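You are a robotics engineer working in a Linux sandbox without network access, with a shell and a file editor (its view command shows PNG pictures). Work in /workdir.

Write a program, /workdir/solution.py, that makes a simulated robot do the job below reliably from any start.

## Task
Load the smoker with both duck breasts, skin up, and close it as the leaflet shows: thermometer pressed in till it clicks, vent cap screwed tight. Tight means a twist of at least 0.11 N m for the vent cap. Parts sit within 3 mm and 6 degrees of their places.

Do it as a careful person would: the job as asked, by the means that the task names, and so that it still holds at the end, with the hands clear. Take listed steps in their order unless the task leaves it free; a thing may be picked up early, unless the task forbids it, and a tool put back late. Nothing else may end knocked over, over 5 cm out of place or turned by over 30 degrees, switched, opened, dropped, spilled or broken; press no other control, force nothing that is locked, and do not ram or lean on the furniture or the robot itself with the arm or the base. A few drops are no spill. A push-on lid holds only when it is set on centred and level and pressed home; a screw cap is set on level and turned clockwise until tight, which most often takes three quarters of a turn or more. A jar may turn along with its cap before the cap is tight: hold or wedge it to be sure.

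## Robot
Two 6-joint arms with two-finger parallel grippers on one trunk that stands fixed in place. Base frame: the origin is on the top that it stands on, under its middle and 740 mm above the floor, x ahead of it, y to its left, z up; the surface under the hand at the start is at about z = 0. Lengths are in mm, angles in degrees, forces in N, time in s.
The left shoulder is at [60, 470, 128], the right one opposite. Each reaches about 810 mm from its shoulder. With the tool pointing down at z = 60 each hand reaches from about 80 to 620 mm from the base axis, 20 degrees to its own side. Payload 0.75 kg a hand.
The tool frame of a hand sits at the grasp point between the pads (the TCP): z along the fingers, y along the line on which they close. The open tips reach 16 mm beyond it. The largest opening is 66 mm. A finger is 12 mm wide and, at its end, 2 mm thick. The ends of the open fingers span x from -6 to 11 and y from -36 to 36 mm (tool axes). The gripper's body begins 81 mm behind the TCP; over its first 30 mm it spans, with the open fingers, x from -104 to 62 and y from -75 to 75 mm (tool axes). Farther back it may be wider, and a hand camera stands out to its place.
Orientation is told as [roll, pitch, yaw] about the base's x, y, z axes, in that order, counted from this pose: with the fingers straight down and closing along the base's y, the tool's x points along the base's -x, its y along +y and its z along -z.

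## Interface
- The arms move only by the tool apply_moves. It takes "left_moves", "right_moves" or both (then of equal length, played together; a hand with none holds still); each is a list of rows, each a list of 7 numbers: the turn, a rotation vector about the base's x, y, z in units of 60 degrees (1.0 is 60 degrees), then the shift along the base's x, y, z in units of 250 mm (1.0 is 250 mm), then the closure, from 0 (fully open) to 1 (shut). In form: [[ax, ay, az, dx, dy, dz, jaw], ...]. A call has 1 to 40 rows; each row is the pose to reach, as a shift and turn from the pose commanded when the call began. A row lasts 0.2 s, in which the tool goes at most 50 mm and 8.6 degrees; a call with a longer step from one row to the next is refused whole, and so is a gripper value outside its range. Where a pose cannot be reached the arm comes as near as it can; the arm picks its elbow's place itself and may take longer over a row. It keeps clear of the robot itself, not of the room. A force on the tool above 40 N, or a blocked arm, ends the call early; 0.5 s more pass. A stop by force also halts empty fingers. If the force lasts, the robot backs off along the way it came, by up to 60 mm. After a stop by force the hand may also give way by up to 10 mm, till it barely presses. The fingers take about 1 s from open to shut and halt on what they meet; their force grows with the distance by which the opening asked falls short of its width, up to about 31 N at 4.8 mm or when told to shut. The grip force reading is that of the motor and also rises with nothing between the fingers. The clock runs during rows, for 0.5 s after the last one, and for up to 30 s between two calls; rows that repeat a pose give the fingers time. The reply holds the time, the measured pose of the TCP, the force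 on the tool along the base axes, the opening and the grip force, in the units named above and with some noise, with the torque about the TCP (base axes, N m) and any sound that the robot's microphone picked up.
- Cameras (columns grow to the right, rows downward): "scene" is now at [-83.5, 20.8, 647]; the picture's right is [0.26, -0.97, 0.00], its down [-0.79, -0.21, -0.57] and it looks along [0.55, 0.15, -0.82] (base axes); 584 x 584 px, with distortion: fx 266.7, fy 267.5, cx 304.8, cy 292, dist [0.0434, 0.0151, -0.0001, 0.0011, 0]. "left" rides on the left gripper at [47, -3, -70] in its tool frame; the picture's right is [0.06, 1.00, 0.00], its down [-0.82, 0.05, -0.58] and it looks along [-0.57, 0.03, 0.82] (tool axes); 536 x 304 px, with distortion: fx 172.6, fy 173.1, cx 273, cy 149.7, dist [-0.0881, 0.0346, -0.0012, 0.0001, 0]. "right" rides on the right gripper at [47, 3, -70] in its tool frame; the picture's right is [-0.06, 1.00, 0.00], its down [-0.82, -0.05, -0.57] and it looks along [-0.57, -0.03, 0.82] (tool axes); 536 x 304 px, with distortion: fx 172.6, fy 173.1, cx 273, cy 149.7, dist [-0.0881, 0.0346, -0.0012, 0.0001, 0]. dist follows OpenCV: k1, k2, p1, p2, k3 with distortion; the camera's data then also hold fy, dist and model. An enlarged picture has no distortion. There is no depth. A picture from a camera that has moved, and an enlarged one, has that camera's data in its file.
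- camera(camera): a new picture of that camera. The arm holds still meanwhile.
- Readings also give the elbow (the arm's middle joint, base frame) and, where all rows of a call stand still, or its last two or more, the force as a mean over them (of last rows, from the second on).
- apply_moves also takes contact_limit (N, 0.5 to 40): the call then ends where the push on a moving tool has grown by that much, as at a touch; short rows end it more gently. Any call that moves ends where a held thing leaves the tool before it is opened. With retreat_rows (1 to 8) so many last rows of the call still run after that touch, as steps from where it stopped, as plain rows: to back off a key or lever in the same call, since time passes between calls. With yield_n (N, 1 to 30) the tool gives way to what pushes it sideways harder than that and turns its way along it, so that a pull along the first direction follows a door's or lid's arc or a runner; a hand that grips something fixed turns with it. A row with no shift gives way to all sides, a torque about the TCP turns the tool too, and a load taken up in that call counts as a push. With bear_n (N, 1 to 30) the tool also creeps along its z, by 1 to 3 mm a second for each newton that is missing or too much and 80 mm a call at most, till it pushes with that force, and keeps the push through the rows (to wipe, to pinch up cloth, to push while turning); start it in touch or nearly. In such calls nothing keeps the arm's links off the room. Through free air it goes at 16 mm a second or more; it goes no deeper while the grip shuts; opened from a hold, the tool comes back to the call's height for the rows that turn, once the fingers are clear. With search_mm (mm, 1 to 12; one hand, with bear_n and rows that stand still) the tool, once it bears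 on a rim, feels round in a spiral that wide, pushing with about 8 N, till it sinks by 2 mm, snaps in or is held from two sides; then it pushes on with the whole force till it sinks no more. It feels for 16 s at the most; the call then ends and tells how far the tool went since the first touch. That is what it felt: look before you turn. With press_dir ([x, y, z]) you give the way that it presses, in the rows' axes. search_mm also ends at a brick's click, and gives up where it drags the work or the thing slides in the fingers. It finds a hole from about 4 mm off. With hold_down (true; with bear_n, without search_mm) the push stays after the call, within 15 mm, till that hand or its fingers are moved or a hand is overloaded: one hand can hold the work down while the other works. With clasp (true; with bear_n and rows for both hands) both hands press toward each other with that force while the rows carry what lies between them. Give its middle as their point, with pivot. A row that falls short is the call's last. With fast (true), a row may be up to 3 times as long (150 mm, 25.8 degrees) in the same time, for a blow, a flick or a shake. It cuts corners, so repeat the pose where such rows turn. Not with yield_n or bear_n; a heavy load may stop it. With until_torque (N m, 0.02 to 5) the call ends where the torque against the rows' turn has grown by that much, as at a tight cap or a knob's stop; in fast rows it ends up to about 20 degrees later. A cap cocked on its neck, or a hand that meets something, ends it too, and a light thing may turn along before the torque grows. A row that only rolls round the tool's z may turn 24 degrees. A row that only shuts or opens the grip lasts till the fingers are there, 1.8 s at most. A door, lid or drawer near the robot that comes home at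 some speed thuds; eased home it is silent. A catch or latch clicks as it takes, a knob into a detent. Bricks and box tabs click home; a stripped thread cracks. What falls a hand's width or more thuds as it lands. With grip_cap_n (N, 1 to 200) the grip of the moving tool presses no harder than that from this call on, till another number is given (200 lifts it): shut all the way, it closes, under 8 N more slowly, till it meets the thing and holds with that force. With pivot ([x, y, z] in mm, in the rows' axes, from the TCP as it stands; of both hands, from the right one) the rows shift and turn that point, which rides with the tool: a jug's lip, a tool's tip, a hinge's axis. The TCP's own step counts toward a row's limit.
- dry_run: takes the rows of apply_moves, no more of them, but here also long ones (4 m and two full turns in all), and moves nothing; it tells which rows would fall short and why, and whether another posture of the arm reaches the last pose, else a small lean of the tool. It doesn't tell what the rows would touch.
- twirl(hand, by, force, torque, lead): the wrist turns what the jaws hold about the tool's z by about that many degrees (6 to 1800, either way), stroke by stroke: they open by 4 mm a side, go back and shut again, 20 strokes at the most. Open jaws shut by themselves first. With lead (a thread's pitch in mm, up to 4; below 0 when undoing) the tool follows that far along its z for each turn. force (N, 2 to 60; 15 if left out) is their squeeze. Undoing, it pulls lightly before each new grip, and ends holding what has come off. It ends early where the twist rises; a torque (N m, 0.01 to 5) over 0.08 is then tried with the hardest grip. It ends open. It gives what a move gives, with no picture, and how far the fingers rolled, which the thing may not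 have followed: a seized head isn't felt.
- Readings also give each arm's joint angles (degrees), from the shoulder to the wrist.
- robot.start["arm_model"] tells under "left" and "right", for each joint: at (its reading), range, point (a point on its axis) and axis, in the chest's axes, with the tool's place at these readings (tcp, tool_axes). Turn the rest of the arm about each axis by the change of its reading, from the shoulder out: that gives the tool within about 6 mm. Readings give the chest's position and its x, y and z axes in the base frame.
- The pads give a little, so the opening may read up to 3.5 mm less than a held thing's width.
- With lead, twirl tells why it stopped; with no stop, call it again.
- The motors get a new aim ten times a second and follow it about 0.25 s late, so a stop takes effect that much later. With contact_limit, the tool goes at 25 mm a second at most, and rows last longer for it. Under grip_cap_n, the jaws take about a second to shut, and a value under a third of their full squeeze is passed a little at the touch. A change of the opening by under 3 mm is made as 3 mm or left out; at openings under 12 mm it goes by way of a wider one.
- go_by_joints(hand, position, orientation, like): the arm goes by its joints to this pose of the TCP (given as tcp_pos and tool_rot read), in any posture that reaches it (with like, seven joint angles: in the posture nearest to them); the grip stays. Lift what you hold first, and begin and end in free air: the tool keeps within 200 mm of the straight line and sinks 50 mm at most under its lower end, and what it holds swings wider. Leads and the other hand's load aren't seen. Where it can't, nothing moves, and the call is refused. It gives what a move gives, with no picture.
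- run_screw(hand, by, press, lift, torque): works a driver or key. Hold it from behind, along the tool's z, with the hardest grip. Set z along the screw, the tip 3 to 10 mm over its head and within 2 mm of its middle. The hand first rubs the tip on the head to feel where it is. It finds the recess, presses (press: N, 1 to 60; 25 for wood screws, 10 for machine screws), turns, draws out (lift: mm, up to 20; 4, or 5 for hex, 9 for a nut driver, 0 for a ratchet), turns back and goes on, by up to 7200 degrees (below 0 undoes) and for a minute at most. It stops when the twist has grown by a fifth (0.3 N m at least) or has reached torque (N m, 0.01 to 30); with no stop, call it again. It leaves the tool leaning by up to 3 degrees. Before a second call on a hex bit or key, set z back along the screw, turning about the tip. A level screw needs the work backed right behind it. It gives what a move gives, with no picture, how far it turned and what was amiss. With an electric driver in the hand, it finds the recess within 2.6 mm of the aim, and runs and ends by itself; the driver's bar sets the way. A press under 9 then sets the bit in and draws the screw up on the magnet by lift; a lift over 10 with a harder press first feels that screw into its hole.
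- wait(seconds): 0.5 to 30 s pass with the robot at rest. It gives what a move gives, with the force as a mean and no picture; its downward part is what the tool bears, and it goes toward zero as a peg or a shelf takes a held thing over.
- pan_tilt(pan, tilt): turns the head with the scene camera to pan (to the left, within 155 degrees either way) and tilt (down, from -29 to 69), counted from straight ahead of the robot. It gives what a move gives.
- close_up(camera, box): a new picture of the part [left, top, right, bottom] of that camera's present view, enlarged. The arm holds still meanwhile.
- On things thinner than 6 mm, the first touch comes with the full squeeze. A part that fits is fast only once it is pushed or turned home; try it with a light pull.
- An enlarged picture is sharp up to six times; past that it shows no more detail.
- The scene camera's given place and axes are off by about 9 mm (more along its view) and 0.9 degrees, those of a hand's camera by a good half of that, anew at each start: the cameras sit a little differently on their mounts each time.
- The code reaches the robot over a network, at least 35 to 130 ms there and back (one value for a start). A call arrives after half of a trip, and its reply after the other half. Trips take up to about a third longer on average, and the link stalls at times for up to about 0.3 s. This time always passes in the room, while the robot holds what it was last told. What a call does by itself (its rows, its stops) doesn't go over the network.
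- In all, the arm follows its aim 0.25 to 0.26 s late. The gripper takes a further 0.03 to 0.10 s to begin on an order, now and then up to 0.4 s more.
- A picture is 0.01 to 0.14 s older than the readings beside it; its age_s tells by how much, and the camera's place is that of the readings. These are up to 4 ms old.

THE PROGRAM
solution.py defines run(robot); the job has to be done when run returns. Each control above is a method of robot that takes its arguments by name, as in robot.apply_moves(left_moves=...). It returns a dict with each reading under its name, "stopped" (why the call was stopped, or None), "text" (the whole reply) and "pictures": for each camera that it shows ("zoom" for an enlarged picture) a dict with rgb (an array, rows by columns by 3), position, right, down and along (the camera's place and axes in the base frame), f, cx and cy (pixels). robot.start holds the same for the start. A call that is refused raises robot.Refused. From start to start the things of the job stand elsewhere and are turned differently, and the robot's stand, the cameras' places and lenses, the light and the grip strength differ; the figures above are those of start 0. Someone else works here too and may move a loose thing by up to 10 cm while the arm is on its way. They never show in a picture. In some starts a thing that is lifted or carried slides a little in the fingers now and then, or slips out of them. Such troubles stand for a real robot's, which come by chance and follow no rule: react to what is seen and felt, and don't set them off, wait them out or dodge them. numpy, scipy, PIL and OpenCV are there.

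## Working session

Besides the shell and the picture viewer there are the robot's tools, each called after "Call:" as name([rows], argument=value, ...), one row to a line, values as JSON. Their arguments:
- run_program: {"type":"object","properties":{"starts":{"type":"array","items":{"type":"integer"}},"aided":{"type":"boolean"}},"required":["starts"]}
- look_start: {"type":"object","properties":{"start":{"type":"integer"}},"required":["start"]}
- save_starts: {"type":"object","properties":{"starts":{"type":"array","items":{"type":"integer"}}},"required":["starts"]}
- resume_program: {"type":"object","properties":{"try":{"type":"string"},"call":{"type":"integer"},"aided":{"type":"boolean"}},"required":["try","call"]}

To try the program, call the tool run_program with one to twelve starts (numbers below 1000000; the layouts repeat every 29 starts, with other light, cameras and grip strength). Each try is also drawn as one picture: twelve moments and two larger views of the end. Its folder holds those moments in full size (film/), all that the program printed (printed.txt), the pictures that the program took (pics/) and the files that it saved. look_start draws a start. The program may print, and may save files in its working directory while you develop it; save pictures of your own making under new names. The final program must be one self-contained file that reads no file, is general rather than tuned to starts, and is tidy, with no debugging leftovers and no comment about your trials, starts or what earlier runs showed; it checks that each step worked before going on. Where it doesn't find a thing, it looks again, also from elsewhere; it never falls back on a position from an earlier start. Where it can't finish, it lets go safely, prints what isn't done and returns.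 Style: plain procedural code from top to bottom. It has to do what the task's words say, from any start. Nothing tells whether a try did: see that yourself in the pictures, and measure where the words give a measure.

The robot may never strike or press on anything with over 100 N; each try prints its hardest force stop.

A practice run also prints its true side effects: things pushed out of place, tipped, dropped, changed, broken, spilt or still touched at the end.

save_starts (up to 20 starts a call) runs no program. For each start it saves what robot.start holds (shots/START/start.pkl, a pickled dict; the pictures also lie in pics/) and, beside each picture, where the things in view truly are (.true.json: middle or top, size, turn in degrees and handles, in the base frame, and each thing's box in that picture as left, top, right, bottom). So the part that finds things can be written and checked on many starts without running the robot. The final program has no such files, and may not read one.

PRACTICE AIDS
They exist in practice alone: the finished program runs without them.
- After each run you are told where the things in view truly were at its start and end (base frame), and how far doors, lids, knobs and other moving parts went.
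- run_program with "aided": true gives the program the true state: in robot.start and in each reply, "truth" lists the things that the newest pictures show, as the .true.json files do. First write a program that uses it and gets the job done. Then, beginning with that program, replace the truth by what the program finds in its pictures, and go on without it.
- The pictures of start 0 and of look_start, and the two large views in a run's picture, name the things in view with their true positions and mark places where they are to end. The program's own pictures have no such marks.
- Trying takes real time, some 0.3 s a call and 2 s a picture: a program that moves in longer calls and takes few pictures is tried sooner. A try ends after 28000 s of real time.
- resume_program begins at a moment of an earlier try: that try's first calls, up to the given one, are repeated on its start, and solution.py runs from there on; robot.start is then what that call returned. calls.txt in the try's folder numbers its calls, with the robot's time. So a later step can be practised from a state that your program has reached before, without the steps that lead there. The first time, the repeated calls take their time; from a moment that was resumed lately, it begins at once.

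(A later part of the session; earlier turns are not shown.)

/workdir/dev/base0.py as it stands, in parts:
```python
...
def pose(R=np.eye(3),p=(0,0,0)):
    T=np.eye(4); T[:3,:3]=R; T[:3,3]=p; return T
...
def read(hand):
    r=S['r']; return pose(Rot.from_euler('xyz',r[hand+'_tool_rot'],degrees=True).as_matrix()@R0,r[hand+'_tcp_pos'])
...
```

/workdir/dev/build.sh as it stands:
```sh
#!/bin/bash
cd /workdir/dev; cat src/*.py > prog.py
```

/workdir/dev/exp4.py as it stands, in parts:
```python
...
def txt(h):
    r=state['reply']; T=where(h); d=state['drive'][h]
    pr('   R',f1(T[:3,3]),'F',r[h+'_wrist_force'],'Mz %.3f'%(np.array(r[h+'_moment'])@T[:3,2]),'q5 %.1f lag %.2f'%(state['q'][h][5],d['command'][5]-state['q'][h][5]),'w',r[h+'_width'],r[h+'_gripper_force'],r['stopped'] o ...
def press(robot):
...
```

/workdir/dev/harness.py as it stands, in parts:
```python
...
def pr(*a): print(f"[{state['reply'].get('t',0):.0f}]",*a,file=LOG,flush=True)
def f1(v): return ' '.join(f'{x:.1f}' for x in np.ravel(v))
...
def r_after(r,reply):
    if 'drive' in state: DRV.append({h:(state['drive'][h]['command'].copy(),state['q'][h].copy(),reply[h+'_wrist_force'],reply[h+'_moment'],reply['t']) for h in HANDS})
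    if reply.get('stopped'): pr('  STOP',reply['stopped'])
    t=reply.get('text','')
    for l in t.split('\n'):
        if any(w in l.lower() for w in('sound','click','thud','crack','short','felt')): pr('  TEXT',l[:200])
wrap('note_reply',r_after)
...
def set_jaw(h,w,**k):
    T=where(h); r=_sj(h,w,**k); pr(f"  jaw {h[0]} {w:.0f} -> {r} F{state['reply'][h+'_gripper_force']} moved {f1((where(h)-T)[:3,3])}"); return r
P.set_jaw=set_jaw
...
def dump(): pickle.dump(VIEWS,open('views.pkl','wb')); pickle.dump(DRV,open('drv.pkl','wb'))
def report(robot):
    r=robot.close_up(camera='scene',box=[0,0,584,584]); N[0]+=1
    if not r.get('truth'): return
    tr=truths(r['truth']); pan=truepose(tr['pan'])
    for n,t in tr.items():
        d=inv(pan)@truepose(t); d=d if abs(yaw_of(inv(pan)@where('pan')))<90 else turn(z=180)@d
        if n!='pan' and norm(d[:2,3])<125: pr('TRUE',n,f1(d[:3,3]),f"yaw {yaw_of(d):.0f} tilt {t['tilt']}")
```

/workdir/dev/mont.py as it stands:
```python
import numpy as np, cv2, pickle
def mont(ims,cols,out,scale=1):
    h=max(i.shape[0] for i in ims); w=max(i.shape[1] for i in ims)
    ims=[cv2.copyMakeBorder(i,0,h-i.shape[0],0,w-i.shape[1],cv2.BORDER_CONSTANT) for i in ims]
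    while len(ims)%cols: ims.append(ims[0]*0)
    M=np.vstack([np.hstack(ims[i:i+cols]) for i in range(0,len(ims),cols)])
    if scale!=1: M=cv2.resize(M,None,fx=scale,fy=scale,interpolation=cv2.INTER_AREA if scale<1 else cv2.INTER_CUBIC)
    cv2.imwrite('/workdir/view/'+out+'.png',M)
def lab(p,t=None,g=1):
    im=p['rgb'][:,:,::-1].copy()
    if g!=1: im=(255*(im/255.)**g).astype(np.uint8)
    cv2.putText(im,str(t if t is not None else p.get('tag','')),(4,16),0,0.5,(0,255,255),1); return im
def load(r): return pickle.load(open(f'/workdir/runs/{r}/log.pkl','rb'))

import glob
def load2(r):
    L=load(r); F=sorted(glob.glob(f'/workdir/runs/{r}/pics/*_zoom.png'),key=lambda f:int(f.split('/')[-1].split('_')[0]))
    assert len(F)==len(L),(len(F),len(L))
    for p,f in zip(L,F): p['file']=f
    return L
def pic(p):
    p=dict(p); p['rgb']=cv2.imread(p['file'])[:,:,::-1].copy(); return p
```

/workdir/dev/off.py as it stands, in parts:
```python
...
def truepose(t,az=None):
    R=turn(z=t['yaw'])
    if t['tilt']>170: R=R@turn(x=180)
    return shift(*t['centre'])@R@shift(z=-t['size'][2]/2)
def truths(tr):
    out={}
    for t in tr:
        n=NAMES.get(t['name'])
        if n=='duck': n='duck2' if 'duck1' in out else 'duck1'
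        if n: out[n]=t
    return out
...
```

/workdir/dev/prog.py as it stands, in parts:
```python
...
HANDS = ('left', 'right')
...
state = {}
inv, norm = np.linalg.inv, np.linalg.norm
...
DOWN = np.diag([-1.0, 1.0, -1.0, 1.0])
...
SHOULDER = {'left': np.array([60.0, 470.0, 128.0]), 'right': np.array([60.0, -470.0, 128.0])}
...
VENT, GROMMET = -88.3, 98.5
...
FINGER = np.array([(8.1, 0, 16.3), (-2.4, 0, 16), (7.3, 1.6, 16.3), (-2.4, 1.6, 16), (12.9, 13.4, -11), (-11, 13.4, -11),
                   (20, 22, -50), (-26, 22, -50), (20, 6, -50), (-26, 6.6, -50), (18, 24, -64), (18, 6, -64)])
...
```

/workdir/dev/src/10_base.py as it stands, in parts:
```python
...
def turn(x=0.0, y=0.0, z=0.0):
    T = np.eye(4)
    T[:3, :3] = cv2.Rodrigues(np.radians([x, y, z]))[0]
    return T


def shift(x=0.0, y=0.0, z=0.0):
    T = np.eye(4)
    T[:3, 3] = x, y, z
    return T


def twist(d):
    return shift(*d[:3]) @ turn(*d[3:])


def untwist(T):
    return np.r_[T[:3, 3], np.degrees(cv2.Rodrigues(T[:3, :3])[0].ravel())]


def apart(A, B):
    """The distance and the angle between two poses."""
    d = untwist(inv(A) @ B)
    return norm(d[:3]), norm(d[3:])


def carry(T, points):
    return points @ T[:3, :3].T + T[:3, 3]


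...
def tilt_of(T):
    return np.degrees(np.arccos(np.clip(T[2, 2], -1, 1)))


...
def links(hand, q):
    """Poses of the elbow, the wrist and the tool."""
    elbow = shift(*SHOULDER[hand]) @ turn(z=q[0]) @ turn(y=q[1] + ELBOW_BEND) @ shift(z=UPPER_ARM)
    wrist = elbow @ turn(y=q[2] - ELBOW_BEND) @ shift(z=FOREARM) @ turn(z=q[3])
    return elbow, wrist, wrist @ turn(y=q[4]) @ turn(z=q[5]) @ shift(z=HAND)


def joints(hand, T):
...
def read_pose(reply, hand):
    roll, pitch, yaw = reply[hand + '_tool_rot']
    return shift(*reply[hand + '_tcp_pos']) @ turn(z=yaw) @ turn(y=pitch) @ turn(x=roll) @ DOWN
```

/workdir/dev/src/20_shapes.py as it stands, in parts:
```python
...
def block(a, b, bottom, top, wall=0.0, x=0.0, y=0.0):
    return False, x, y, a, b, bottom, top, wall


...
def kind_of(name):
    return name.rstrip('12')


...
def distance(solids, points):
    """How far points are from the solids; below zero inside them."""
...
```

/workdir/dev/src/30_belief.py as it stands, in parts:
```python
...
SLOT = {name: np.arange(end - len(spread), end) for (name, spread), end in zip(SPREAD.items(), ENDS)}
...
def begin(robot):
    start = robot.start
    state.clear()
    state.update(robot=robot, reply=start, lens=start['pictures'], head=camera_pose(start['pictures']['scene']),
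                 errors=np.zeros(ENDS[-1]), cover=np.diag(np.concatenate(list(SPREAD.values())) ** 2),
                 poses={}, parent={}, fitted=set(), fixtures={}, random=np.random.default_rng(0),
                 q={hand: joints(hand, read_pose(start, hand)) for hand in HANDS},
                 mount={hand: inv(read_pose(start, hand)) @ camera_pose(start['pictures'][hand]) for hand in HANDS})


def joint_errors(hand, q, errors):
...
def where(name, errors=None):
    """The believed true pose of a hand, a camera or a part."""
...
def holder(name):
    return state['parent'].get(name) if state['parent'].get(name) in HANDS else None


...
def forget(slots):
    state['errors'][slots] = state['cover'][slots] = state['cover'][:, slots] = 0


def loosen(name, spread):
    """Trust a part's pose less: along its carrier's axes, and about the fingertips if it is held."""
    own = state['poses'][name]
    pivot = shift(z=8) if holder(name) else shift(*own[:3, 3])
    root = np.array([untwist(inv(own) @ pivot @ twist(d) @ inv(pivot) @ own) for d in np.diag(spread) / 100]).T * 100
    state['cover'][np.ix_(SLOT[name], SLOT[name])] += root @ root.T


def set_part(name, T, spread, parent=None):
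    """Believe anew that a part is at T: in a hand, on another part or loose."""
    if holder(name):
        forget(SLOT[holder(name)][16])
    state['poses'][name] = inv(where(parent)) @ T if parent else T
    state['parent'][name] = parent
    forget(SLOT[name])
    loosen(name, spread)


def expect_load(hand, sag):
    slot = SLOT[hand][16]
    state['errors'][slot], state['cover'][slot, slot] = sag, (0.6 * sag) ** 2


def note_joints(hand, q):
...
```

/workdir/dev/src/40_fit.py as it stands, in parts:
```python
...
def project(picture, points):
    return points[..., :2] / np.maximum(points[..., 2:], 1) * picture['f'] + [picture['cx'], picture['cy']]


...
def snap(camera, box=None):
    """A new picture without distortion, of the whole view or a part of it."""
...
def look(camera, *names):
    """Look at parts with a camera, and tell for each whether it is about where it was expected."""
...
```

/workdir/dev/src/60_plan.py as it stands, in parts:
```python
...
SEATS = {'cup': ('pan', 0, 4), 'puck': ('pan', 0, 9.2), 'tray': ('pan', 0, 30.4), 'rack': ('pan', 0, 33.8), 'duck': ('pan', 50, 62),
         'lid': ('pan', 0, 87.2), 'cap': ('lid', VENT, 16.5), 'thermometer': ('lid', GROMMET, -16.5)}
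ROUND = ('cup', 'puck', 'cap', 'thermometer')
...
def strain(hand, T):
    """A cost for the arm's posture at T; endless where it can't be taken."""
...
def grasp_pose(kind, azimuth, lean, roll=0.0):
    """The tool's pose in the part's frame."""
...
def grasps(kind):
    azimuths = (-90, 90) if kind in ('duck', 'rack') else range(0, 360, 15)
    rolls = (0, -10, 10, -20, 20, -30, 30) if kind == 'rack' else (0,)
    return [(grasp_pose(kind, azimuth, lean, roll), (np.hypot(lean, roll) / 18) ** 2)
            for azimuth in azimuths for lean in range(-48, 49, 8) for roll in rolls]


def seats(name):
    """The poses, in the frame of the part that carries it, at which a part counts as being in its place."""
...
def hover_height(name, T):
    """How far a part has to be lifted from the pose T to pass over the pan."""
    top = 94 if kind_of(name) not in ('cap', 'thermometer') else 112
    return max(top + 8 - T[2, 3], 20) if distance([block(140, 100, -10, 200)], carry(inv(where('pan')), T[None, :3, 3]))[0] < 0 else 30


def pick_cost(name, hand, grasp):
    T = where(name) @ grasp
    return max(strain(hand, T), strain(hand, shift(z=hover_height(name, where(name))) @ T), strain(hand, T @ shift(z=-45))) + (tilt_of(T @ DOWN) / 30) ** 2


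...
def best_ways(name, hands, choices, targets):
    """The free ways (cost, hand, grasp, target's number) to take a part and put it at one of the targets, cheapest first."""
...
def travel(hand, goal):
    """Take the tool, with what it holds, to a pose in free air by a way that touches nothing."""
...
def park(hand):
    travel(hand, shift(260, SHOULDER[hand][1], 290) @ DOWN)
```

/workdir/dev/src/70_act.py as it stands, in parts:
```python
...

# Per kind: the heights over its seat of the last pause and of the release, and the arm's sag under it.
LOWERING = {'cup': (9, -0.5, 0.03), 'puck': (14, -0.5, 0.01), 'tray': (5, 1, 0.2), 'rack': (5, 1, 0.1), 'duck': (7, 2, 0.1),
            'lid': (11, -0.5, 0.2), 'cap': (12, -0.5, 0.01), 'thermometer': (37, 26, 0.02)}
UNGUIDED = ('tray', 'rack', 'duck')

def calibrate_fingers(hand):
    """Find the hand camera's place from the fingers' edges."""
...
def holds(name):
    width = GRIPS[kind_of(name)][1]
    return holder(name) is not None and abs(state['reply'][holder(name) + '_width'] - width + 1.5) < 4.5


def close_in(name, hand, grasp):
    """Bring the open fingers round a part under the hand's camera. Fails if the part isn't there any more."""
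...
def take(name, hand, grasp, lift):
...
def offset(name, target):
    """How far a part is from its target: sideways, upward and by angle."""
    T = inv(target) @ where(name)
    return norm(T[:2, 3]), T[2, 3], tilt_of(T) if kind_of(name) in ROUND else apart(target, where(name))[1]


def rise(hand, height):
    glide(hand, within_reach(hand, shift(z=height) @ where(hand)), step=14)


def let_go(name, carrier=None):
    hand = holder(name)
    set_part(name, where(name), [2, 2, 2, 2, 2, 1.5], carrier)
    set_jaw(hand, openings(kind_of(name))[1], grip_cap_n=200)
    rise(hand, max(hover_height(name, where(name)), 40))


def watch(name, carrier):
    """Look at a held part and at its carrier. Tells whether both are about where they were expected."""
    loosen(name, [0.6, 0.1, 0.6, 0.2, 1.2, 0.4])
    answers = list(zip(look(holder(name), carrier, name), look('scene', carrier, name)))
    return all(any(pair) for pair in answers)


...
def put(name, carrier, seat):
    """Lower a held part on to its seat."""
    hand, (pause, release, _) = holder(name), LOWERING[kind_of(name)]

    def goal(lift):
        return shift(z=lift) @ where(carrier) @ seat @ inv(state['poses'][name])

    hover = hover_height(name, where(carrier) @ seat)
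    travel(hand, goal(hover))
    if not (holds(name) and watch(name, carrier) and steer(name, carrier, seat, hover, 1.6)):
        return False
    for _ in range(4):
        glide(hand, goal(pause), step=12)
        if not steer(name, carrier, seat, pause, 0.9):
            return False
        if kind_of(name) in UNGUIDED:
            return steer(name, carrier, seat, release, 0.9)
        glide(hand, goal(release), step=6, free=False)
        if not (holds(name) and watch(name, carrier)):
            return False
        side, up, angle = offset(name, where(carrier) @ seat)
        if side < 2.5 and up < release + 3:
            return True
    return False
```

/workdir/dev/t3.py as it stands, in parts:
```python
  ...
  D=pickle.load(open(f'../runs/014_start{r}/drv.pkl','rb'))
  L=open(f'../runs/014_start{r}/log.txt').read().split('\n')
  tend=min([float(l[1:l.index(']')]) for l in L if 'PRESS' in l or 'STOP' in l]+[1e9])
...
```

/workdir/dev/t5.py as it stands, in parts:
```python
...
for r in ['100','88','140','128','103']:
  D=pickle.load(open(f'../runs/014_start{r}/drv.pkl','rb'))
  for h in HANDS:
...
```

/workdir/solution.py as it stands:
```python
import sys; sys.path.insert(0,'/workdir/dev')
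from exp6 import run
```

```bash
cd /workdir/dev
sed -n 1,60p ../runs/008_start29/solution.py | cut -c1-200; cat > t4.py <<'E'
from off import *
ims=[]
for r in('008_start29','008_start44'):
    L=load2(r); print([p['tag'] for p in L][:24])
    for p in L:
        if p['tag'] in('wide',): ims.append(lab(pic(p),g=.8))
mont(ims[:6],3,'a',.75)
E
python t4.py
```

```text
import sys; sys.path.insert(0,'/workdir/dev')
from base0 import *
def ok(h,T):
    w=np.linalg.norm(T[:3,3]-L3*T[:3,2]-sh(h)); q=ik(h,T)
    return 200<w<592 and q[1]<68 and abs(q[3])<100 and 15<q[4]<122 and abs(q[5])<165 and abs(q[0])<125 and q[2]<170
def run(robot):
    init(robot)
    rng=np.random.default_rng(int(abs(robot.start['left_wrist_force'][0]*1000+robot.start['left_tcp_pos'][0]*10)))
    park=lambda h: down(260,480 if h=='left' else -480,290)
    for h in('left','right'): go(h,park(h))
    for h in('left','right'):
        for j in (0,0.6):
            r=jaw(h,j); shot(h,tag='fing'); shot(h,[170,90,375,207],'fingz')
        jaw(h,0)
    p=shot('scene',tag='wide'); S['truth']=p['truth']
    p0=robot.start['pictures']['scene']; C=pose(np.array([p0['right'],p0['down'],p0['along']]).T,p0['position'])
    X=np.array([[x,y,z,1] for x,z in((0,0),(590,70)) for y in(-600,0,740)])@inv(C).T; u=X[:,:2]/X[:,2:3]*p0['f']+[p0['cx'],p0['cy']]
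    lo=np.clip(u.min(0),0,584); hi=np.clip(u.max(0),0,584); size=p0['f']*0.8; n=np.ceil((hi-lo-10)/(size-10)).astype(int)
    for y in np.linspace(lo[1],hi[1]-size,n[1]):
        for x in np.linspace(lo[0],hi[0]-size,n[0]): shot('scene',[x,y,x+size,y+size],'tile')
    pan=np.array(thing('smoker pan')['centre']); zoom('scene',pan,165,'scenepan')
    for h in('left','right'):
        for t in S['truth']:
            n=t['name']; c=np.array(t['centre'])
            if 'towel' in n or 'leaflet' in n or 'board' in n: continue
            if n!='smoker pan' and (h=='left')!=(n in('steel cup','oak chip puck','drip tray','wire rack')): continue
            top=t['foot_top_z'][1]; near=np.hypot(*(c-pan)[:2])<235 and n!='smoker pan'
            for k in range(60):
                yaw=rng.uniform(-150,150); tilt=rng.choice([0,0,25]) if k<30 else 25
                if 'duck' in n: yaw=t['yaw']+90+180*rng.integers(-1,1)
                if 'wire' in n: yaw=t['yaw']+90+180*rng.integers(-1,1)
                G=down(c[0],c[1],top+8,yaw,tilt); Ts=[pose(p=(0,0,d))@G for d in(110,max(35,125-top) if near else max(35,(105 if tilt else 90)-top) if abs(c[1])>400 and h=='right' or c[0]<150 else 35)
                if n=='smoker pan': Ts=[pose(p=(0,0,d))@G for d in(90,50)]
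                up=Ts[0].copy(); up[2,3]=max(up[2,3],185)
                if all(ok(h,T) for T in Ts+[up]): break
            else: continue
            go(h,up)
            for T in Ts:
                go(h,T,hold=1); shot(h,tag=n)
                if max(t['size'])<130: zoom(h,c,max(t['size'])*0.6+25,n+'z')
            go(h,up)
        go(h,park(h))
    dump()
['fing', 'fingz', 'fing', 'fingz', 'fing', 'fingz', 'fing', 'fingz', 'wide', 'tile', 'tile', 'tile', 'tile', 'tile', 'tile', 'scenepan', 'smoker pan', 'smoker pan', 'steel cup', 'steel cupz', 'steel cup', 'steel cupz', 'oak chip puck', 'oak chip puckz']
['fing', 'fingz', 'fing', 'fingz', 'fing', 'fingz', 'fing', 'fingz', 'wide', 'tile', 'tile', 'tile', 'tile', 'tile', 'tile', 'scenepan', 'smoker pan', 'smoker pan', 'steel cup', 'steel cupz', 'steel cup', 'steel cupz', 'oak chip puck', 'oak chip puckz']
```

View /workdir/view/a.png

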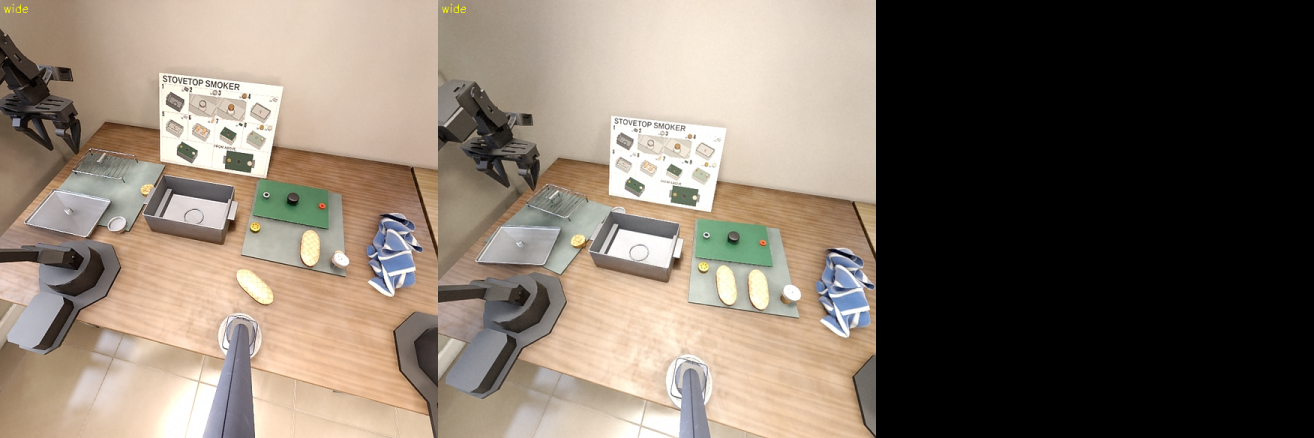

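```bash
cd /workdir/dev; cat > src/50_move.py <<'E'
# ---------------------------------------------------------------- moving
# A joint rests short of its command by its sag and, against its last motion, by its friction.

STIFFNESS = np.array([43.0, 265.0, 227.0, 10.0, 37.0, 10.4])
SAG = np.array([0, -1.08, -0.42, -0.5, -0.25, 0])
FRICTION = np.array([0.2, 0.56, 0.48, 0.2, 0.28, 0.22])
SMALLEST_STEP = np.array([0.05, 0.06, 0.06, 0.1, 0.1, 0.1])


def home(hand):
    """Go to the waiting place by the joints, after which the commanded pose is known exactly."""
    place = [260, SHOULDER[hand][1], 290]
    note_reply(state['robot'].go_by_joints(hand=hand, position=place, orientation=[0, 0, 0]))
    state['drive'][hand].update(command=joints(hand, shift(*place) @ DOWN), sense=np.zeros(6), bias=np.zeros(6))


def note_reply(reply):
    state['reply'] = reply
    for hand in HANDS:
        note_joints(hand, joints(hand, read_pose(reply, hand)))


def levers(hand, q, point=(0, 0, 0)):
    """How a point of the tool moves with each joint, in m per radian."""
    points = [carry(links(hand, q + change)[2], np.array(point, float)) for change in np.eye(7, 6, -1) * 0.1]
    return (np.array(points[1:]) - points[0]) / 1000 / np.radians(0.1)


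def give(hand, q, force, point=(0, 0, 0)):
    """By how much the command has to lead the joints for the tool to push with this force."""
    return np.degrees(levers(hand, q, point) @ force / STIFFNESS)


def lag(hand, q, sense):
    elbow, wrist, tool = links(hand, q)
    outward = np.array([np.cos(np.radians(q[0])), np.sin(np.radians(q[0])), 0]) / 300
    e, w, t = ((T[:3, 3] - SHOULDER[hand]) @ outward for T in (elbow, wrist, tool))
    weight = np.cross(tool[:3, 2], [0, 0, -1])
    loads = np.array([0, 0.425 * e + 0.4 * w + 0.225 * t, 0.67 * w + 0.375 * t - 1.04 * e, weight @ wrist[:3, 2], weight @ wrist[:3, 1], 0])
    drive = state['drive'][hand]
    rest = SAG * loads + sense * (FRICTION + [0, 0.48, 0, 0, 0, 0] * abs(loads)) * drive['rub'] + drive['bias']
    return rest + (give(hand, q, [0, 0, drive['weight']]) if drive['weight'] else 0)


def send(hand, aims, step=40.0, **options):
    """Command these joint angles in turn, in rows of at most so many mm. Tells whether all rows were played."""
    drive, rows = state['drive'][hand], []
    for a, b in zip([drive['command']] + aims, aims):
        for count in itertools.count(1):
            between = [a + (b - a) * i / count for i in range(count + 1)]
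            tools = [links(hand, q)[2] for q in between]
            if all((np.array(apart(A, B)) <= [step, 8.2]).all() for A, B in zip(tools, tools[1:])):
                break
        rows += between[1:]
    while rows:
        origin, moves = links(hand, drive['command'])[2], []
        while rows and len(moves) < 40 and apart(origin, links(hand, rows[0])[2])[1] < 160:
            drive['command'] = rows.pop(0)
            T = links(hand, drive['command'])[2]
            moves.append(np.r_[untwist(T @ inv(origin))[3:] / 60, (T - origin)[:3, 3] / 250, drive['jaw']].tolist())
        note_reply(state['robot'].apply_moves(**{hand + '_moves': moves}, **options))
        if state['reply']['stopped']:
            drive.update(command=state['q'][hand].copy(), sense=np.zeros(6), bias=np.zeros(6))
            return False
    return True


def reading_for(hand, T):
    """The joint readings at which the tool is truly at T."""
    q = joints(hand, shift(*-state['errors'][SLOT[hand]][17:]) @ T)
    return q - joint_errors(hand, q, state['errors'])


def move(hand, path, step=40.0, free=True, **options):
    """Take the tool through these true poses. In free air the joints' lag is learnt on the way."""
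    drive, begun = state['drive'][hand], state['q'][hand]
    aims, last, aim, sense = [], begun, drive['command'], drive['sense']
    drive['bias'] *= np.exp(-abs(reading_for(hand, path[-1]) - begun).max() / 60)
    for T in path:
        q = reading_for(hand, T)
        going = abs(q - last) > SMALLEST_STEP
        turning = going & (np.sign(q - last) != sense)
        sense = np.where(going, np.sign(q - last), sense)
        lead = lag(hand, q, sense)
        if len(path) > 1 and not aims and turning.any():
            aims.append(np.where(turning, last + lead, aim))
        aim, last = np.where(going, q + lead, aim), np.where(going, q, last)
        aims.append(aim)
    drive['sense'] = sense
    done = send(hand, aims, step, **options)
    if done and free:
        miss = np.clip(last - state['q'][hand], -0.5, 0.5) * (last != begun)
        drive['bias'] = np.clip(drive['bias'] + 0.35 * miss, -0.8, 0.8)
        drive['rub'] = np.clip(drive['rub'] + 0.06 * miss * sense / FRICTION, 0.7, 1.4)
    return done


def straight(A, B, spacing=12.0):
    """Poses along the straight way from A to B."""
    change = untwist(inv(A) @ B)
    count = int(max(norm(change[:3]) / spacing, norm(change[3:]) / 6)) + 1
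    return [A @ twist(change * i / count) for i in range(1, count + 1)]


def glide(hand, T, **options):
    return move(hand, straight(where(hand), T), **options)


def align(hand, T, near, level=0.8, point=(0, 0, 0)):
    """Bring a point of the tool (tool frame) to its place at the pose T, sparing the coarse wrist joints."""
    point = np.array(point, float)
    for _ in range(7):
        now = where(hand)
        miss = carry(T, point) - carry(now, point)
        turned = apart(now, T)[1] > level
        if not turned and norm(miss * [1, 1, 0.5]) < near:
            return True
        if not turned:
            q = joints(hand, now)
            q[:3] += np.degrees(np.linalg.solve(levers(hand, q, point)[:3].T, miss / 1000))
        if not glide(hand, T if turned else links(hand, q)[2]):
            return False
    return norm((carry(T, point) - carry(where(hand), point)) * [1, 1, 0.5]) < 2 * near


def set_jaw(hand, width, **options):
    drive = state['drive'][hand]
    drive['jaw'] = float(np.clip(1 - width / 66, 0, 1))
    send(hand, [drive['command']] * 2, **options)
    return state['reply'][hand + '_width']


E
python - <<'E'
import re
p='src/30_belief.py'; s=open(p).read()
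s=s.replace("""                 q={hand:""","""                 drive={hand: dict(jaw=0.0, weight=0.0, rub=np.ones(6)) for hand in HANDS},
                 q={hand:""")
s=s.replace("""def expect_load(hand, sag):
    slot = SLOT[hand][16]
    state['errors'][slot], state['cover'][slot, slot] = sag, (0.6 * sag) ** 2
""","""def expect_load(hand, weight):
    slot = SLOT[hand][16]
    forget(slot)
    state['errors'][slot], state['cover'][slot, slot], state['drive'][hand]['weight'] = 0.04 * weight, (0.024 * weight) ** 2, weight
""").replace("        forget(SLOT[holder(name)][16])\n","        expect_load(holder(name), 0.0)\n")
open(p,'w').write(s)
p='src/60_plan.py'; s=open(p).read()
s=s.replace("""    travel(hand, shift(260, SHOULDER[hand][1], 290) @ DOWN)
""","""    if apart(where(hand), shift(260, SHOULDER[hand][1], 290) @ DOWN)[0] > 50:
        travel(hand, shift(260, SHOULDER[hand][1], 290) @ DOWN)
        home(hand)
""")
open(p,'w').write(s)
E
cat > t7.py <<'E'
from off import *
# weight of held parts from the q1 lag
P.state['drive']={h:dict(rub=np.ones(6),bias=np.zeros(6),weight=0) for h in HANDS}
for r in ['103','88','99','100']:
  D=pickle.load(open(f'../runs/014_start{r}/drv.pkl','rb')); L=open(f'../runs/014_start{r}/log.txt').read().split('\n')
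  ev=[(float(l[1:l.index(']')]),l) for l in L if '] take' in l or '] put' in l]
  for (t0,a),(t1,b) in zip(ev,ev[1:]):
    if 'take' not in a or 'False' in a: continue
    h='left' if 'left' in a else 'right'; o=[]
    for x,y in zip(D,D[1:]):
        c,q,F,M,t=y[h]; dq=q-x[h][1]
        if t0<t<t1-3 and abs(dq[1])>.5:
            c=joints(h,shift(0,0,7.5)@links(h,c)[2]@turn(-.8,-.8,0)); o.append((c-q-lag(h,q,np.sign(dq)))[1]/give(h,q,[0,0,1])[1])
    print(r,a,len(o),np.round(np.median(o),1))
E
./build.sh; python t7.py
```

```text
103 [48] take ['tray', 'left'] True 4 4.1
103 [93] take ['rack', 'left'] True 3 8.7
103 [142] take ['duck1', 'right'] True 3 -2.1
103 [214] take ['duck2', 'right'] True 4 -4.1
88 [52] take ['lid', 'right'] True 9 3.8
88 [305] take ['thermometer', 'right'] True 4 -1.0
88 [419] take ['cap', 'right'] True 5 -1.1
99 [49] take ['lid', 'right'] True 9 1.0
99 [158] take ['thermometer', 'right'] True 13 -0.8
99 [293] take ['cap', 'right'] True 1 40.8
100 [56] take ['lid', 'right'] True 3 2.7
100 [110] take ['thermometer', 'right'] True 9 1.6
100 [220] take ['cap', 'right'] True 4 1.0
```

```bash
cd /workdir/dev; python - <<'E'
p='src/70_act.py'; s=open(p).read()
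a=s.index("# Per kind: the heights"); b=s.index("UNGUIDED =")
s=s[:a]+"""# Per kind: the heights over its seat of the last pause and of the release, and its weight.
LOWERING = {'cup': (9, -0.5, 0.8), 'puck': (14, -0.5, 0.2), 'tray': (5, 1, 4), 'rack': (5, 1, 2), 'duck': (7, 2, 2),
            'lid': (11, -0.5, 4), 'cap': (12, -0.5, 0.3), 'thermometer': (37, 21, 0.5)}
"""+s[b:]
a=s.index("        glide(hand, goal(release), step=6, free=False)")
s=s[:a]+"""        for sway in (0, 1.5, 2.5):
            bottom = goal(release - sway)
            round_about = [shift(sway * np.cos(a), sway * np.sin(a)) @ bottom for a in np.arange(14) * np.pi / 6 if sway]
            move(hand, straight(where(hand), bottom) + round_about + [bottom] * bool(sway), step=6, free=False)
            if not (holds(name) and watch(name, carrier)):
                return False
            side, up, angle = offset(name, where(carrier) @ seat)
            if side < 2.5 and up < release + 3.5:
                return True
            if side > 3.5:
                break
    return False


"""
open(p,'w').write(s)
p='src/60_plan.py'; s=open(p).read()
a=s.index("    top = 94 if kind_of"); b=s.index("def pick_cost")
s=s[:a]+"""    top, least = {'cap': (112, 30), 'thermometer': (112, 50)}.get(name, (94, 30))
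    over_pan = distance([block(140, 100, -10, 200)], carry(inv(where('pan')), T[None, :3, 3]))[0] < 0
    return max(top + 8 - T[2, 3], 20) if over_pan else least


"""+s[b:]
s=s.replace("'cap': ('lid', VENT, 16.5)","'cap': ('lid', VENT, 15.5)")
open(p,'w').write(s)
p='src/50_move.py'; s=open(p).read()
s=s.replace("""    state['reply'] = reply
""","""    state['reply'] = reply
    state['heard'] += [sound for sound in ('click', 'crack') if sound in reply['text'].partition('heard:')[2].partition('\\n')[0]]
""")
open(p,'w').write(s)
p='src/30_belief.py'; s=open(p).read()
s=s.replace("fixtures={},","fixtures={}, heard=[],")
open(p,'w').write(s)
E
cat > src/45_find.py <<'E'
# ---------------------------------------------------------------- finding parts

TABLE = np.array([[-10, -680], [600, 780]])


def survey():
    """Enlarged pictures of the whole table from the head."""
    lens = state['lens']['scene']
    ends = np.array([(x, y, z) for x, z in ((TABLE[0, 0], 0), (TABLE[1, 0], 70)) for y in TABLE[:, 1]])
    pixels = np.clip(project(lens, carry(inv(where('scene camera')), ends)), 0, lens['rgb'].shape[1::-1])
    size = 0.6 * lens['f']
    starts = [np.linspace(low, high - size, int((high - low) / (0.8 * size)) + 1) for low, high in zip(pixels.min(0), pixels.max(0))]
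    return [snap('scene', [x, y, x + size, y + size]) for y in starts[1] for x in starts[0]]


E
cat > src/80_close.py <<'E'
# ---------------------------------------------------------------- pressing and screwing

def easiest(poses):
    """Of tool poses with their costs, the hand and the pose that are easiest to reach from above."""
    cost, hand, number = min((extra + max(strain(hand, T), strain(hand, shift(z=40) @ T)), hand, number)
                             for hand in HANDS for number, (T, extra) in enumerate(poses))
    return (hand, number) if cost < np.inf else (None, None)


def press_thermometer():
    """Push the dial straight down with the shut fingertips till it clicks."""
    name = 'thermometer'
    ways = [turn(z=azimuth) @ turn(y=lean) @ DOWN for azimuth in range(0, 360, 15) for lean in range(-42, 43, 4) if abs(lean) > 5]
    tips = [min(FINGER[:2], key=lambda corner: carry(way, corner)[2]) for way in ways]

    def pose(number):
        return shift(*carry(where(name), np.array([0, 0, 49.7]))) @ ways[number] @ shift(*-tips[number])

    hand, number = easiest([(pose(i), (tilt_of(way @ DOWN) / 12) ** 2) for i, way in enumerate(ways)])
    if hand is None:
        return False
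    tip = tips[number]
    make_room(hand)
    travel(hand, shift(z=40) @ pose(number))
    set_jaw(hand, 66)
    if not all(seen is not False for seen in look(hand, 'lid', name)):
        return False
    set_jaw(hand, 0, grip_cap_n=200)
    align(hand, shift(z=5) @ pose(number), 1.0, 2.0, tip)
    glide(hand, shift(z=-2) @ pose(number), step=5, free=False)
    state['heard'].clear()
    force, sense = 5, state['drive'][hand]['sense']
    for _ in range(30):
        q, height = state['q'][hand], carry(where(hand), tip)[2]
        if not send(hand, [q + lag(hand, q, sense) + give(hand, q, [0, 0, -force], tip)], step=8) or 'click' in state['heard']:
            break
        force += 3 * (height - carry(where(hand), tip)[2] < 1.5)
        if force > 36:
            break
    rise(hand, 45)
    set_jaw(hand, 66)
    loosen(name, [1, 1, 12, 2, 2, 1])
    look(hand, 'lid', name)
    return 'click' in state['heard']


def twist_felt(hand):
    return -np.array(state['reply'][hand + '_moment']) @ where(hand)[:3, 2]


def tighten_cap():
    """Turn the cap clockwise, stroke by stroke, till it is tight."""
    name = 'cap'
    ways = [grasp_pose(name, azimuth, 0) for azimuth in range(0, 360, 5)]
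    set_part(name, shift(*where(name)[:3, 3]), [1, 1, 1, 0.5, 0.5, 0], 'lid')
    rated = [(strain(hand, where(name) @ way) + abs(joints(hand, where(name) @ way)[5] + 145) / 10, hand, i) for hand in HANDS for i, way in enumerate(ways)]
    cost, hand, number = min(rated)
    make_room(hand)
    if cost == np.inf or not close_in(name, hand, ways[number]):
        return False
    for _ in range(9):
        set_jaw(hand, 0, grip_cap_n=state.get('squeeze', 20))
        while state['q'][hand][5] < 148:
            send(hand, [state['drive'][hand]['command'] + [0, 0, 0, 0, 0, 8]])
            if state['hook'](hand):
                break
        else:
            set_jaw(hand, 50, grip_cap_n=200)
            send(hand, [state['drive'][hand]['command'] + [0, 0, 0, 0, 0, -145 - state['q'][hand][5]]])
            loosen(name, [0.5, 0.5, 1, 0.3, 0.3, 0])
            look(hand, name)
            align(hand, where(name) @ ways[number], 1.2, 2.0)
            continue
        break
    set_jaw(hand, 50, grip_cap_n=200)
    rise(hand, 45)
    return True


E
cat >> src/60_plan.py <<'E'
def make_room(hand):
    """Send the other hand to its waiting place."""
    park(HANDS[hand == 'left'])


E
cat > exp7.py <<'E'
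from harness import *
import traceback
START=int(os.getcwd().split('start')[-1])
def refresh(robot,only=None):
    r=robot.close_up(camera='scene',box=[0,0,584,584]); N[0]+=1; tr=truths(r['truth'])
    for n,t in tr.items():
        if only and kind_of(n) not in(kind_of(only),'pan') or n in state['fitted'] or holder(n): continue
        T=truepose(t)
        if n=='pan' and only:
            if apart(T,where(n))[0]<5: continue
        set_part(n,T,[3,3,.3,.15,.15,2] if n=='pan' else [5,5,2,2,2,3])
def txt(h):
    r=state['reply']; T=where(h); d=state['drive'][h]
    pr('   R',f1(T[:3,3]),'F',r[h+'_wrist_force'],'Mz %.3f'%twist_felt(h),'q5 %.1f lag %.2f'%(state['q'][h][5],d['command'][5]-state['q'][h][5]),'w',r[h+'_width'],r[h+'_gripper_force'],r['stopped'] or '')
HI=[0]
def hook(h):
    txt(h); HI[0]+=twist_felt(h)>.17
    return HI[0]>=8 or 'crack' in state['heard']
_send=P.send; TR=[False]
def sendw(h,*a,**k):
    r=_send(h,*a,**k)
    if TR[0]: txt(h)
    return r
P.send=sendw
def run(robot):
  try:
    begin(robot); state['hook']=hook; state['squeeze']=(8,14,200)[START%3]
    for h in HANDS: home(h)
    for h in HANDS: calibrate_fingers(h)
    refresh(robot)
    pr(look('scene','pan')); c=where('pan')[:3,3]
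    for h in HANDS:
        a=np.degrees(np.arctan2(*(c-SHOULDER[h])[1::-1]))
        for da,z in((0,200),(60,170)):
            travel(h,shift(c[0],c[1],z)@turn(z=a+da)@shift(x=-30)@DOWN); look(h,'pan')
        park(h)
    for n in ['lid','thermometer','cap']:
      carrier=SEATS[kind_of(n)][0]
      for attempt in range(3):
        S=seats(n); TS=[where(carrier)@x for x in S]; ex=[0]*len(S)
        if n=='lid': ex=[min(strain(h,T@shift(VENT,0,45)@turn(z=a)@DOWN) for a in(0,90,-90) for h in HANDS)+(T@[VENT,0,0,1])[0]/200 for T in TS]
        w=best_ways(n,[holder(n)],[(inv(state['poses'][n]),0)],list(zip(TS,ex))) if holder(n) else best_ways(n,HANDS,grasps(kind_of(n)),list(zip(TS,ex)))
        if not w: pr('no way',n); break
        c,h,g,k=w[0]; pr('WAY',n,h,c,tilt_of(g@DOWN))
        if not((holder(n) or take(n,h,g,hover_height(n,where(n)))) and put(n,carrier,S[k])):
            if holder(n) and not holds(n): let_go(n)
            rise(h,60); park(h); refresh(robot,n); look('scene','pan'); continue
        let_go(n,carrier); state['fitted'].add(n); set_jaw(h,66); look(h,carrier,n); offset(n,where(carrier)@S[k])
        park(h); look('scene',carrier,n); offset(n,where(carrier)@S[k]); report(robot)
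        if n=='thermometer': TR[0]=True; pr('PRESS',press_thermometer()); TR[0]=False; offset(n,where(carrier)@S[k])
        if n=='cap': pr('TIGHT',tighten_cap())
        for h in HANDS: park(h)
        report(robot)
        break
      if n not in state['fitted'] and n=='lid': break
  except Exception: pr(traceback.format_exc())
  dump()
E
cat > exp8.py <<'E'
from harness import *
def run(robot):
    begin(robot)
    for h in HANDS: home(h)
    pics=survey(); r=robot.close_up(camera='scene',box=[0,0,584,584])
    pickle.dump(dict(pics=[{k:v for k,v in p.items() if k!='rgb'} for p in pics],truth=r['truth'],truth0=robot.start['truth'],reply={k:v for k,v in state['reply'].items() if k!='pictures'}),open('survey.pkl','wb'))
E
sed -i "s/'sound','click','thud'/'heard','click','thud'/" harness.py; ./build.sh; python -c "import prog"; sed -i 's/exp6/exp7/' ../solution.py
```

```text
(no output)
```

Call:
run_program(starts=[99,100,140], aided=true)

```text
start 99: the program ran to its end; ended at 2 s after 1 calls; force stops 0; side effects: none; picture: runs/017_start99/film.png
truly, at the start (base frame, mm): smoker pan middle [351.0, 14.0, 47.0], turned -19.0 degrees; steel cup middle [236.0, 225.0, 17.0], turned -103.0 degrees; oak chip puck middle [404.0, 232.0, 19.0], turned -96.0 degrees; drip tray middle [288.0, 395.0, 20.0], turned -89.0 degrees; wire rack middle [453.0, 399.0, 37.0], turned -89.0 degrees; duck breast middle [280.0, -265.0, 22.0], turned -85.0 degrees; duck breast middle [280.0, -355.0, 22.0], turned -93.0 degrees; smoker lid middle [443.0, -290.0, 29.0], turned -90.0 degrees; dial thermometer middle [263.0, -430.0, 35.0], turned -90.0 degrees; vent cap middle [125.0, -333.0, 9.0], turned -83.0 degrees; duck board middle [373.0, -310.0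, 22.0], turned -90.0 degrees; rack board middle [367.0, 352.0, 5.0], turned -89.0 degrees; smoker leaflet middle [643.0, 20.0, 133.0], turned -90.0 degrees; blue tea towel middle [324.0, -589.0, 27.0], its own corners [[218.0, -520.0, 1.0], [353.0, -593.0, 1.0], [464.0, -575.0, 4.0], [229.0, -560.0, 38.0]], 15% lying open
truly, at the end (base frame, mm): smoker pan middle [351.0, 14.0, 47.0], turned -19.0 degrees; steel cup middle [236.0, 225.0, 17.0], turned -103.0 degrees; oak chip puck middle [404.0, 232.0, 19.0], turned -96.0 degrees; drip tray middle [288.0, 395.0, 20.0], turned -89.0 degrees; wire rack middle [453.0, 399.0, 37.0], turned -89.0 degrees; duck breast middle [280.0, -265.0, 22.0], turned -85.0 degrees; duck breast middle [280.0, -355.0, 22.0], turned -93.0 degrees; smoker lid middle [443.0, -290.0, 29.0], turned -90.0 degrees; dial thermometer middle [263.0, -430.0, 35.0], turned -90.0 degrees; vent cap middle [125.0, -333.0, 9.0], turned -83.0 degrees; duck board middle [373.0, -310.0, 22.0], turned -90.0 degrees; rack board middle [367.0, 352.0, 5.0], turned -89.0 degrees; smoker leaflet middle [643.0, 20.0, 133.0], turned -90.0 degrees; blue tea towel middle [324.0, -589.0, 27.0], its own corners [[218.0, -520.0, 1.0], [353.0, -593.0, 1.0], [464.0, -575.0, 4.0], [229.0, -560.0, 38.0]], 15% lying open

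start 100: the program ran to its end; ended at 2 s after 1 calls; force stops 0; side effects: none; picture: runs/017_start100/film.png
truly, at the start (base frame, mm): smoker pan middle [383.0, 34.0, 47.0], turned 1.0 degrees; steel cup middle [224.0, 235.0, 17.0], turned 128.0 degrees; oak chip puck middle [433.0, 250.0, 19.0], turned 168.0 degrees; drip tray middle [293.0, 406.0, 20.0], turned -89.0 degrees; wire rack middle [458.0, 408.0, 37.0], turned -89.0 degrees; duck breast middle [280.0, -265.0, 22.0], turned -85.0 degrees; duck breast middle [137.0, -271.0, 13.0], turned 168.0 degrees; smoker lid middle [477.0, -351.0, 29.0], turned 72.0 degrees; dial thermometer middle [263.0, -430.0, 35.0], turned -90.0 degrees; vent cap middle [174.0, -152.0, 9.0], turned -41.0 degrees; duck board middle [373.0, -310.0, 22.0], turned -90.0 degrees; smoker leaflet middle [643.0, 20.0, 133.0], turned -90.0 degrees; rack board middle [372.0, 362.0, 5.0], turned -89.0 degrees
truly, at the end (base frame, mm): smoker pan middle [383.0, 34.0, 47.0], turned 1.0 degrees; steel cup middle [224.0, 235.0, 17.0], turned 128.0 degrees; oak chip puck middle [433.0, 250.0, 19.0], turned 168.0 degrees; drip tray middle [293.0, 406.0, 20.0], turned -89.0 degrees; wire rack middle [458.0, 408.0, 37.0], turned -89.0 degrees; duck breast middle [280.0, -265.0, 22.0], turned -85.0 degrees; duck breast middle [137.0, -271.0, 13.0], turned 168.0 degrees; smoker lid middle [477.0, -351.0, 29.0], turned 72.0 degrees; dial thermometer middle [263.0, -430.0, 35.0], turned -90.0 degrees; vent cap middle [174.0, -152.0, 9.0], turned -41.0 degrees; duck board middle [373.0, -310.0, 22.0], turned -90.0 degrees; rack board middle [372.0, 362.0, 5.0], turned -89.0 degrees; smoker leaflet middle [643.0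, 20.0, 133.0], turned -90.0 degrees

start 140: the program ran to its end; ended at 2 s after 1 calls; force stops 0; side effects: none; picture: runs/017_start140/film.png
truly, at the start (base frame, mm): smoker pan middle [340.0, -12.0, 47.0], turned -13.0 degrees; steel cup middle [216.0, 187.0, 17.0], turned 139.0 degrees; oak chip puck middle [370.0, 174.0, 19.0], turned -56.0 degrees; drip tray middle [291.0, 367.0, 20.0], turned -92.0 degrees; wire rack middle [456.0, 362.0, 37.0], turned -92.0 degrees; duck breast middle [280.0, -315.0, 22.0], turned -85.0 degrees; duck breast middle [280.0, -405.0, 22.0], turned -93.0 degrees; smoker lid middle [443.0, -340.0, 29.0], turned -90.0 degrees; dial thermometer middle [263.0, -480.0, 35.0], turned -90.0 degrees; vent cap middle [153.0, -210.0, 9.0], turned -41.0 degrees; duck board middle [373.0, -360.0, 22.0], turned -90.0 degrees; rack board middle [368.0, 320.0, 5.0], turned -92.0 degrees; smoker leaflet middle [652.0, -11.0, 133.0], turned -90.0 degrees
truly, at the end (base frame, mm): smoker pan middle [340.0, -12.0, 47.0], turned -13.0 degrees; steel cup middle [216.0, 187.0, 17.0], turned 139.0 degrees; oak chip puck middle [370.0, 174.0, 19.0], turned -56.0 degrees; drip tray middle [291.0, 367.0, 20.0], turned -92.0 degrees; wire rack middle [456.0, 362.0, 37.0], turned -92.0 degrees; duck breast middle [280.0, -315.0, 22.0], turned -85.0 degrees; duck breast middle [280.0, -405.0, 22.0], turned -93.0 degrees; smoker lid middle [443.0, -340.0, 29.0], turned -90.0 degrees; dial thermometer middle [263.0, -480.0, 35.0], turned -90.0 degrees; vent cap middle [153.0, -210.0, 9.0], turned -41.0 degrees; duck board middle [373.0, -360.0, 22.0], turned -90.0 degrees; rack board middle [368.0, 320.0, 5.0],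 turned -92.0 degrees; smoker leaflet middle [652.0, -11.0, 133.0], turned -90.0 degrees
```

```bash
cd /workdir/dev; tail -8 ../runs/017_start99/log.txt
```

```text
  File "/workdir/dev/harness.py", line 9, in w
    r=g(*a,**k); after(r,*a,**k); return r
                 ~~~~~^^^^^^^^^^
  File "/workdir/dev/harness.py", line 29, in r_after
    if 'drive' in state: DRV.append({h:(state['drive'][h]['command'].copy(),state['q'][h].copy(),reply[h+'_wrist_force'],reply[h+'_moment'],reply['t']) for h in HANDS})
                                        ~~~~~~~~~~~~~~~~~^^^^^^^^^^^
KeyError: 'command'
```

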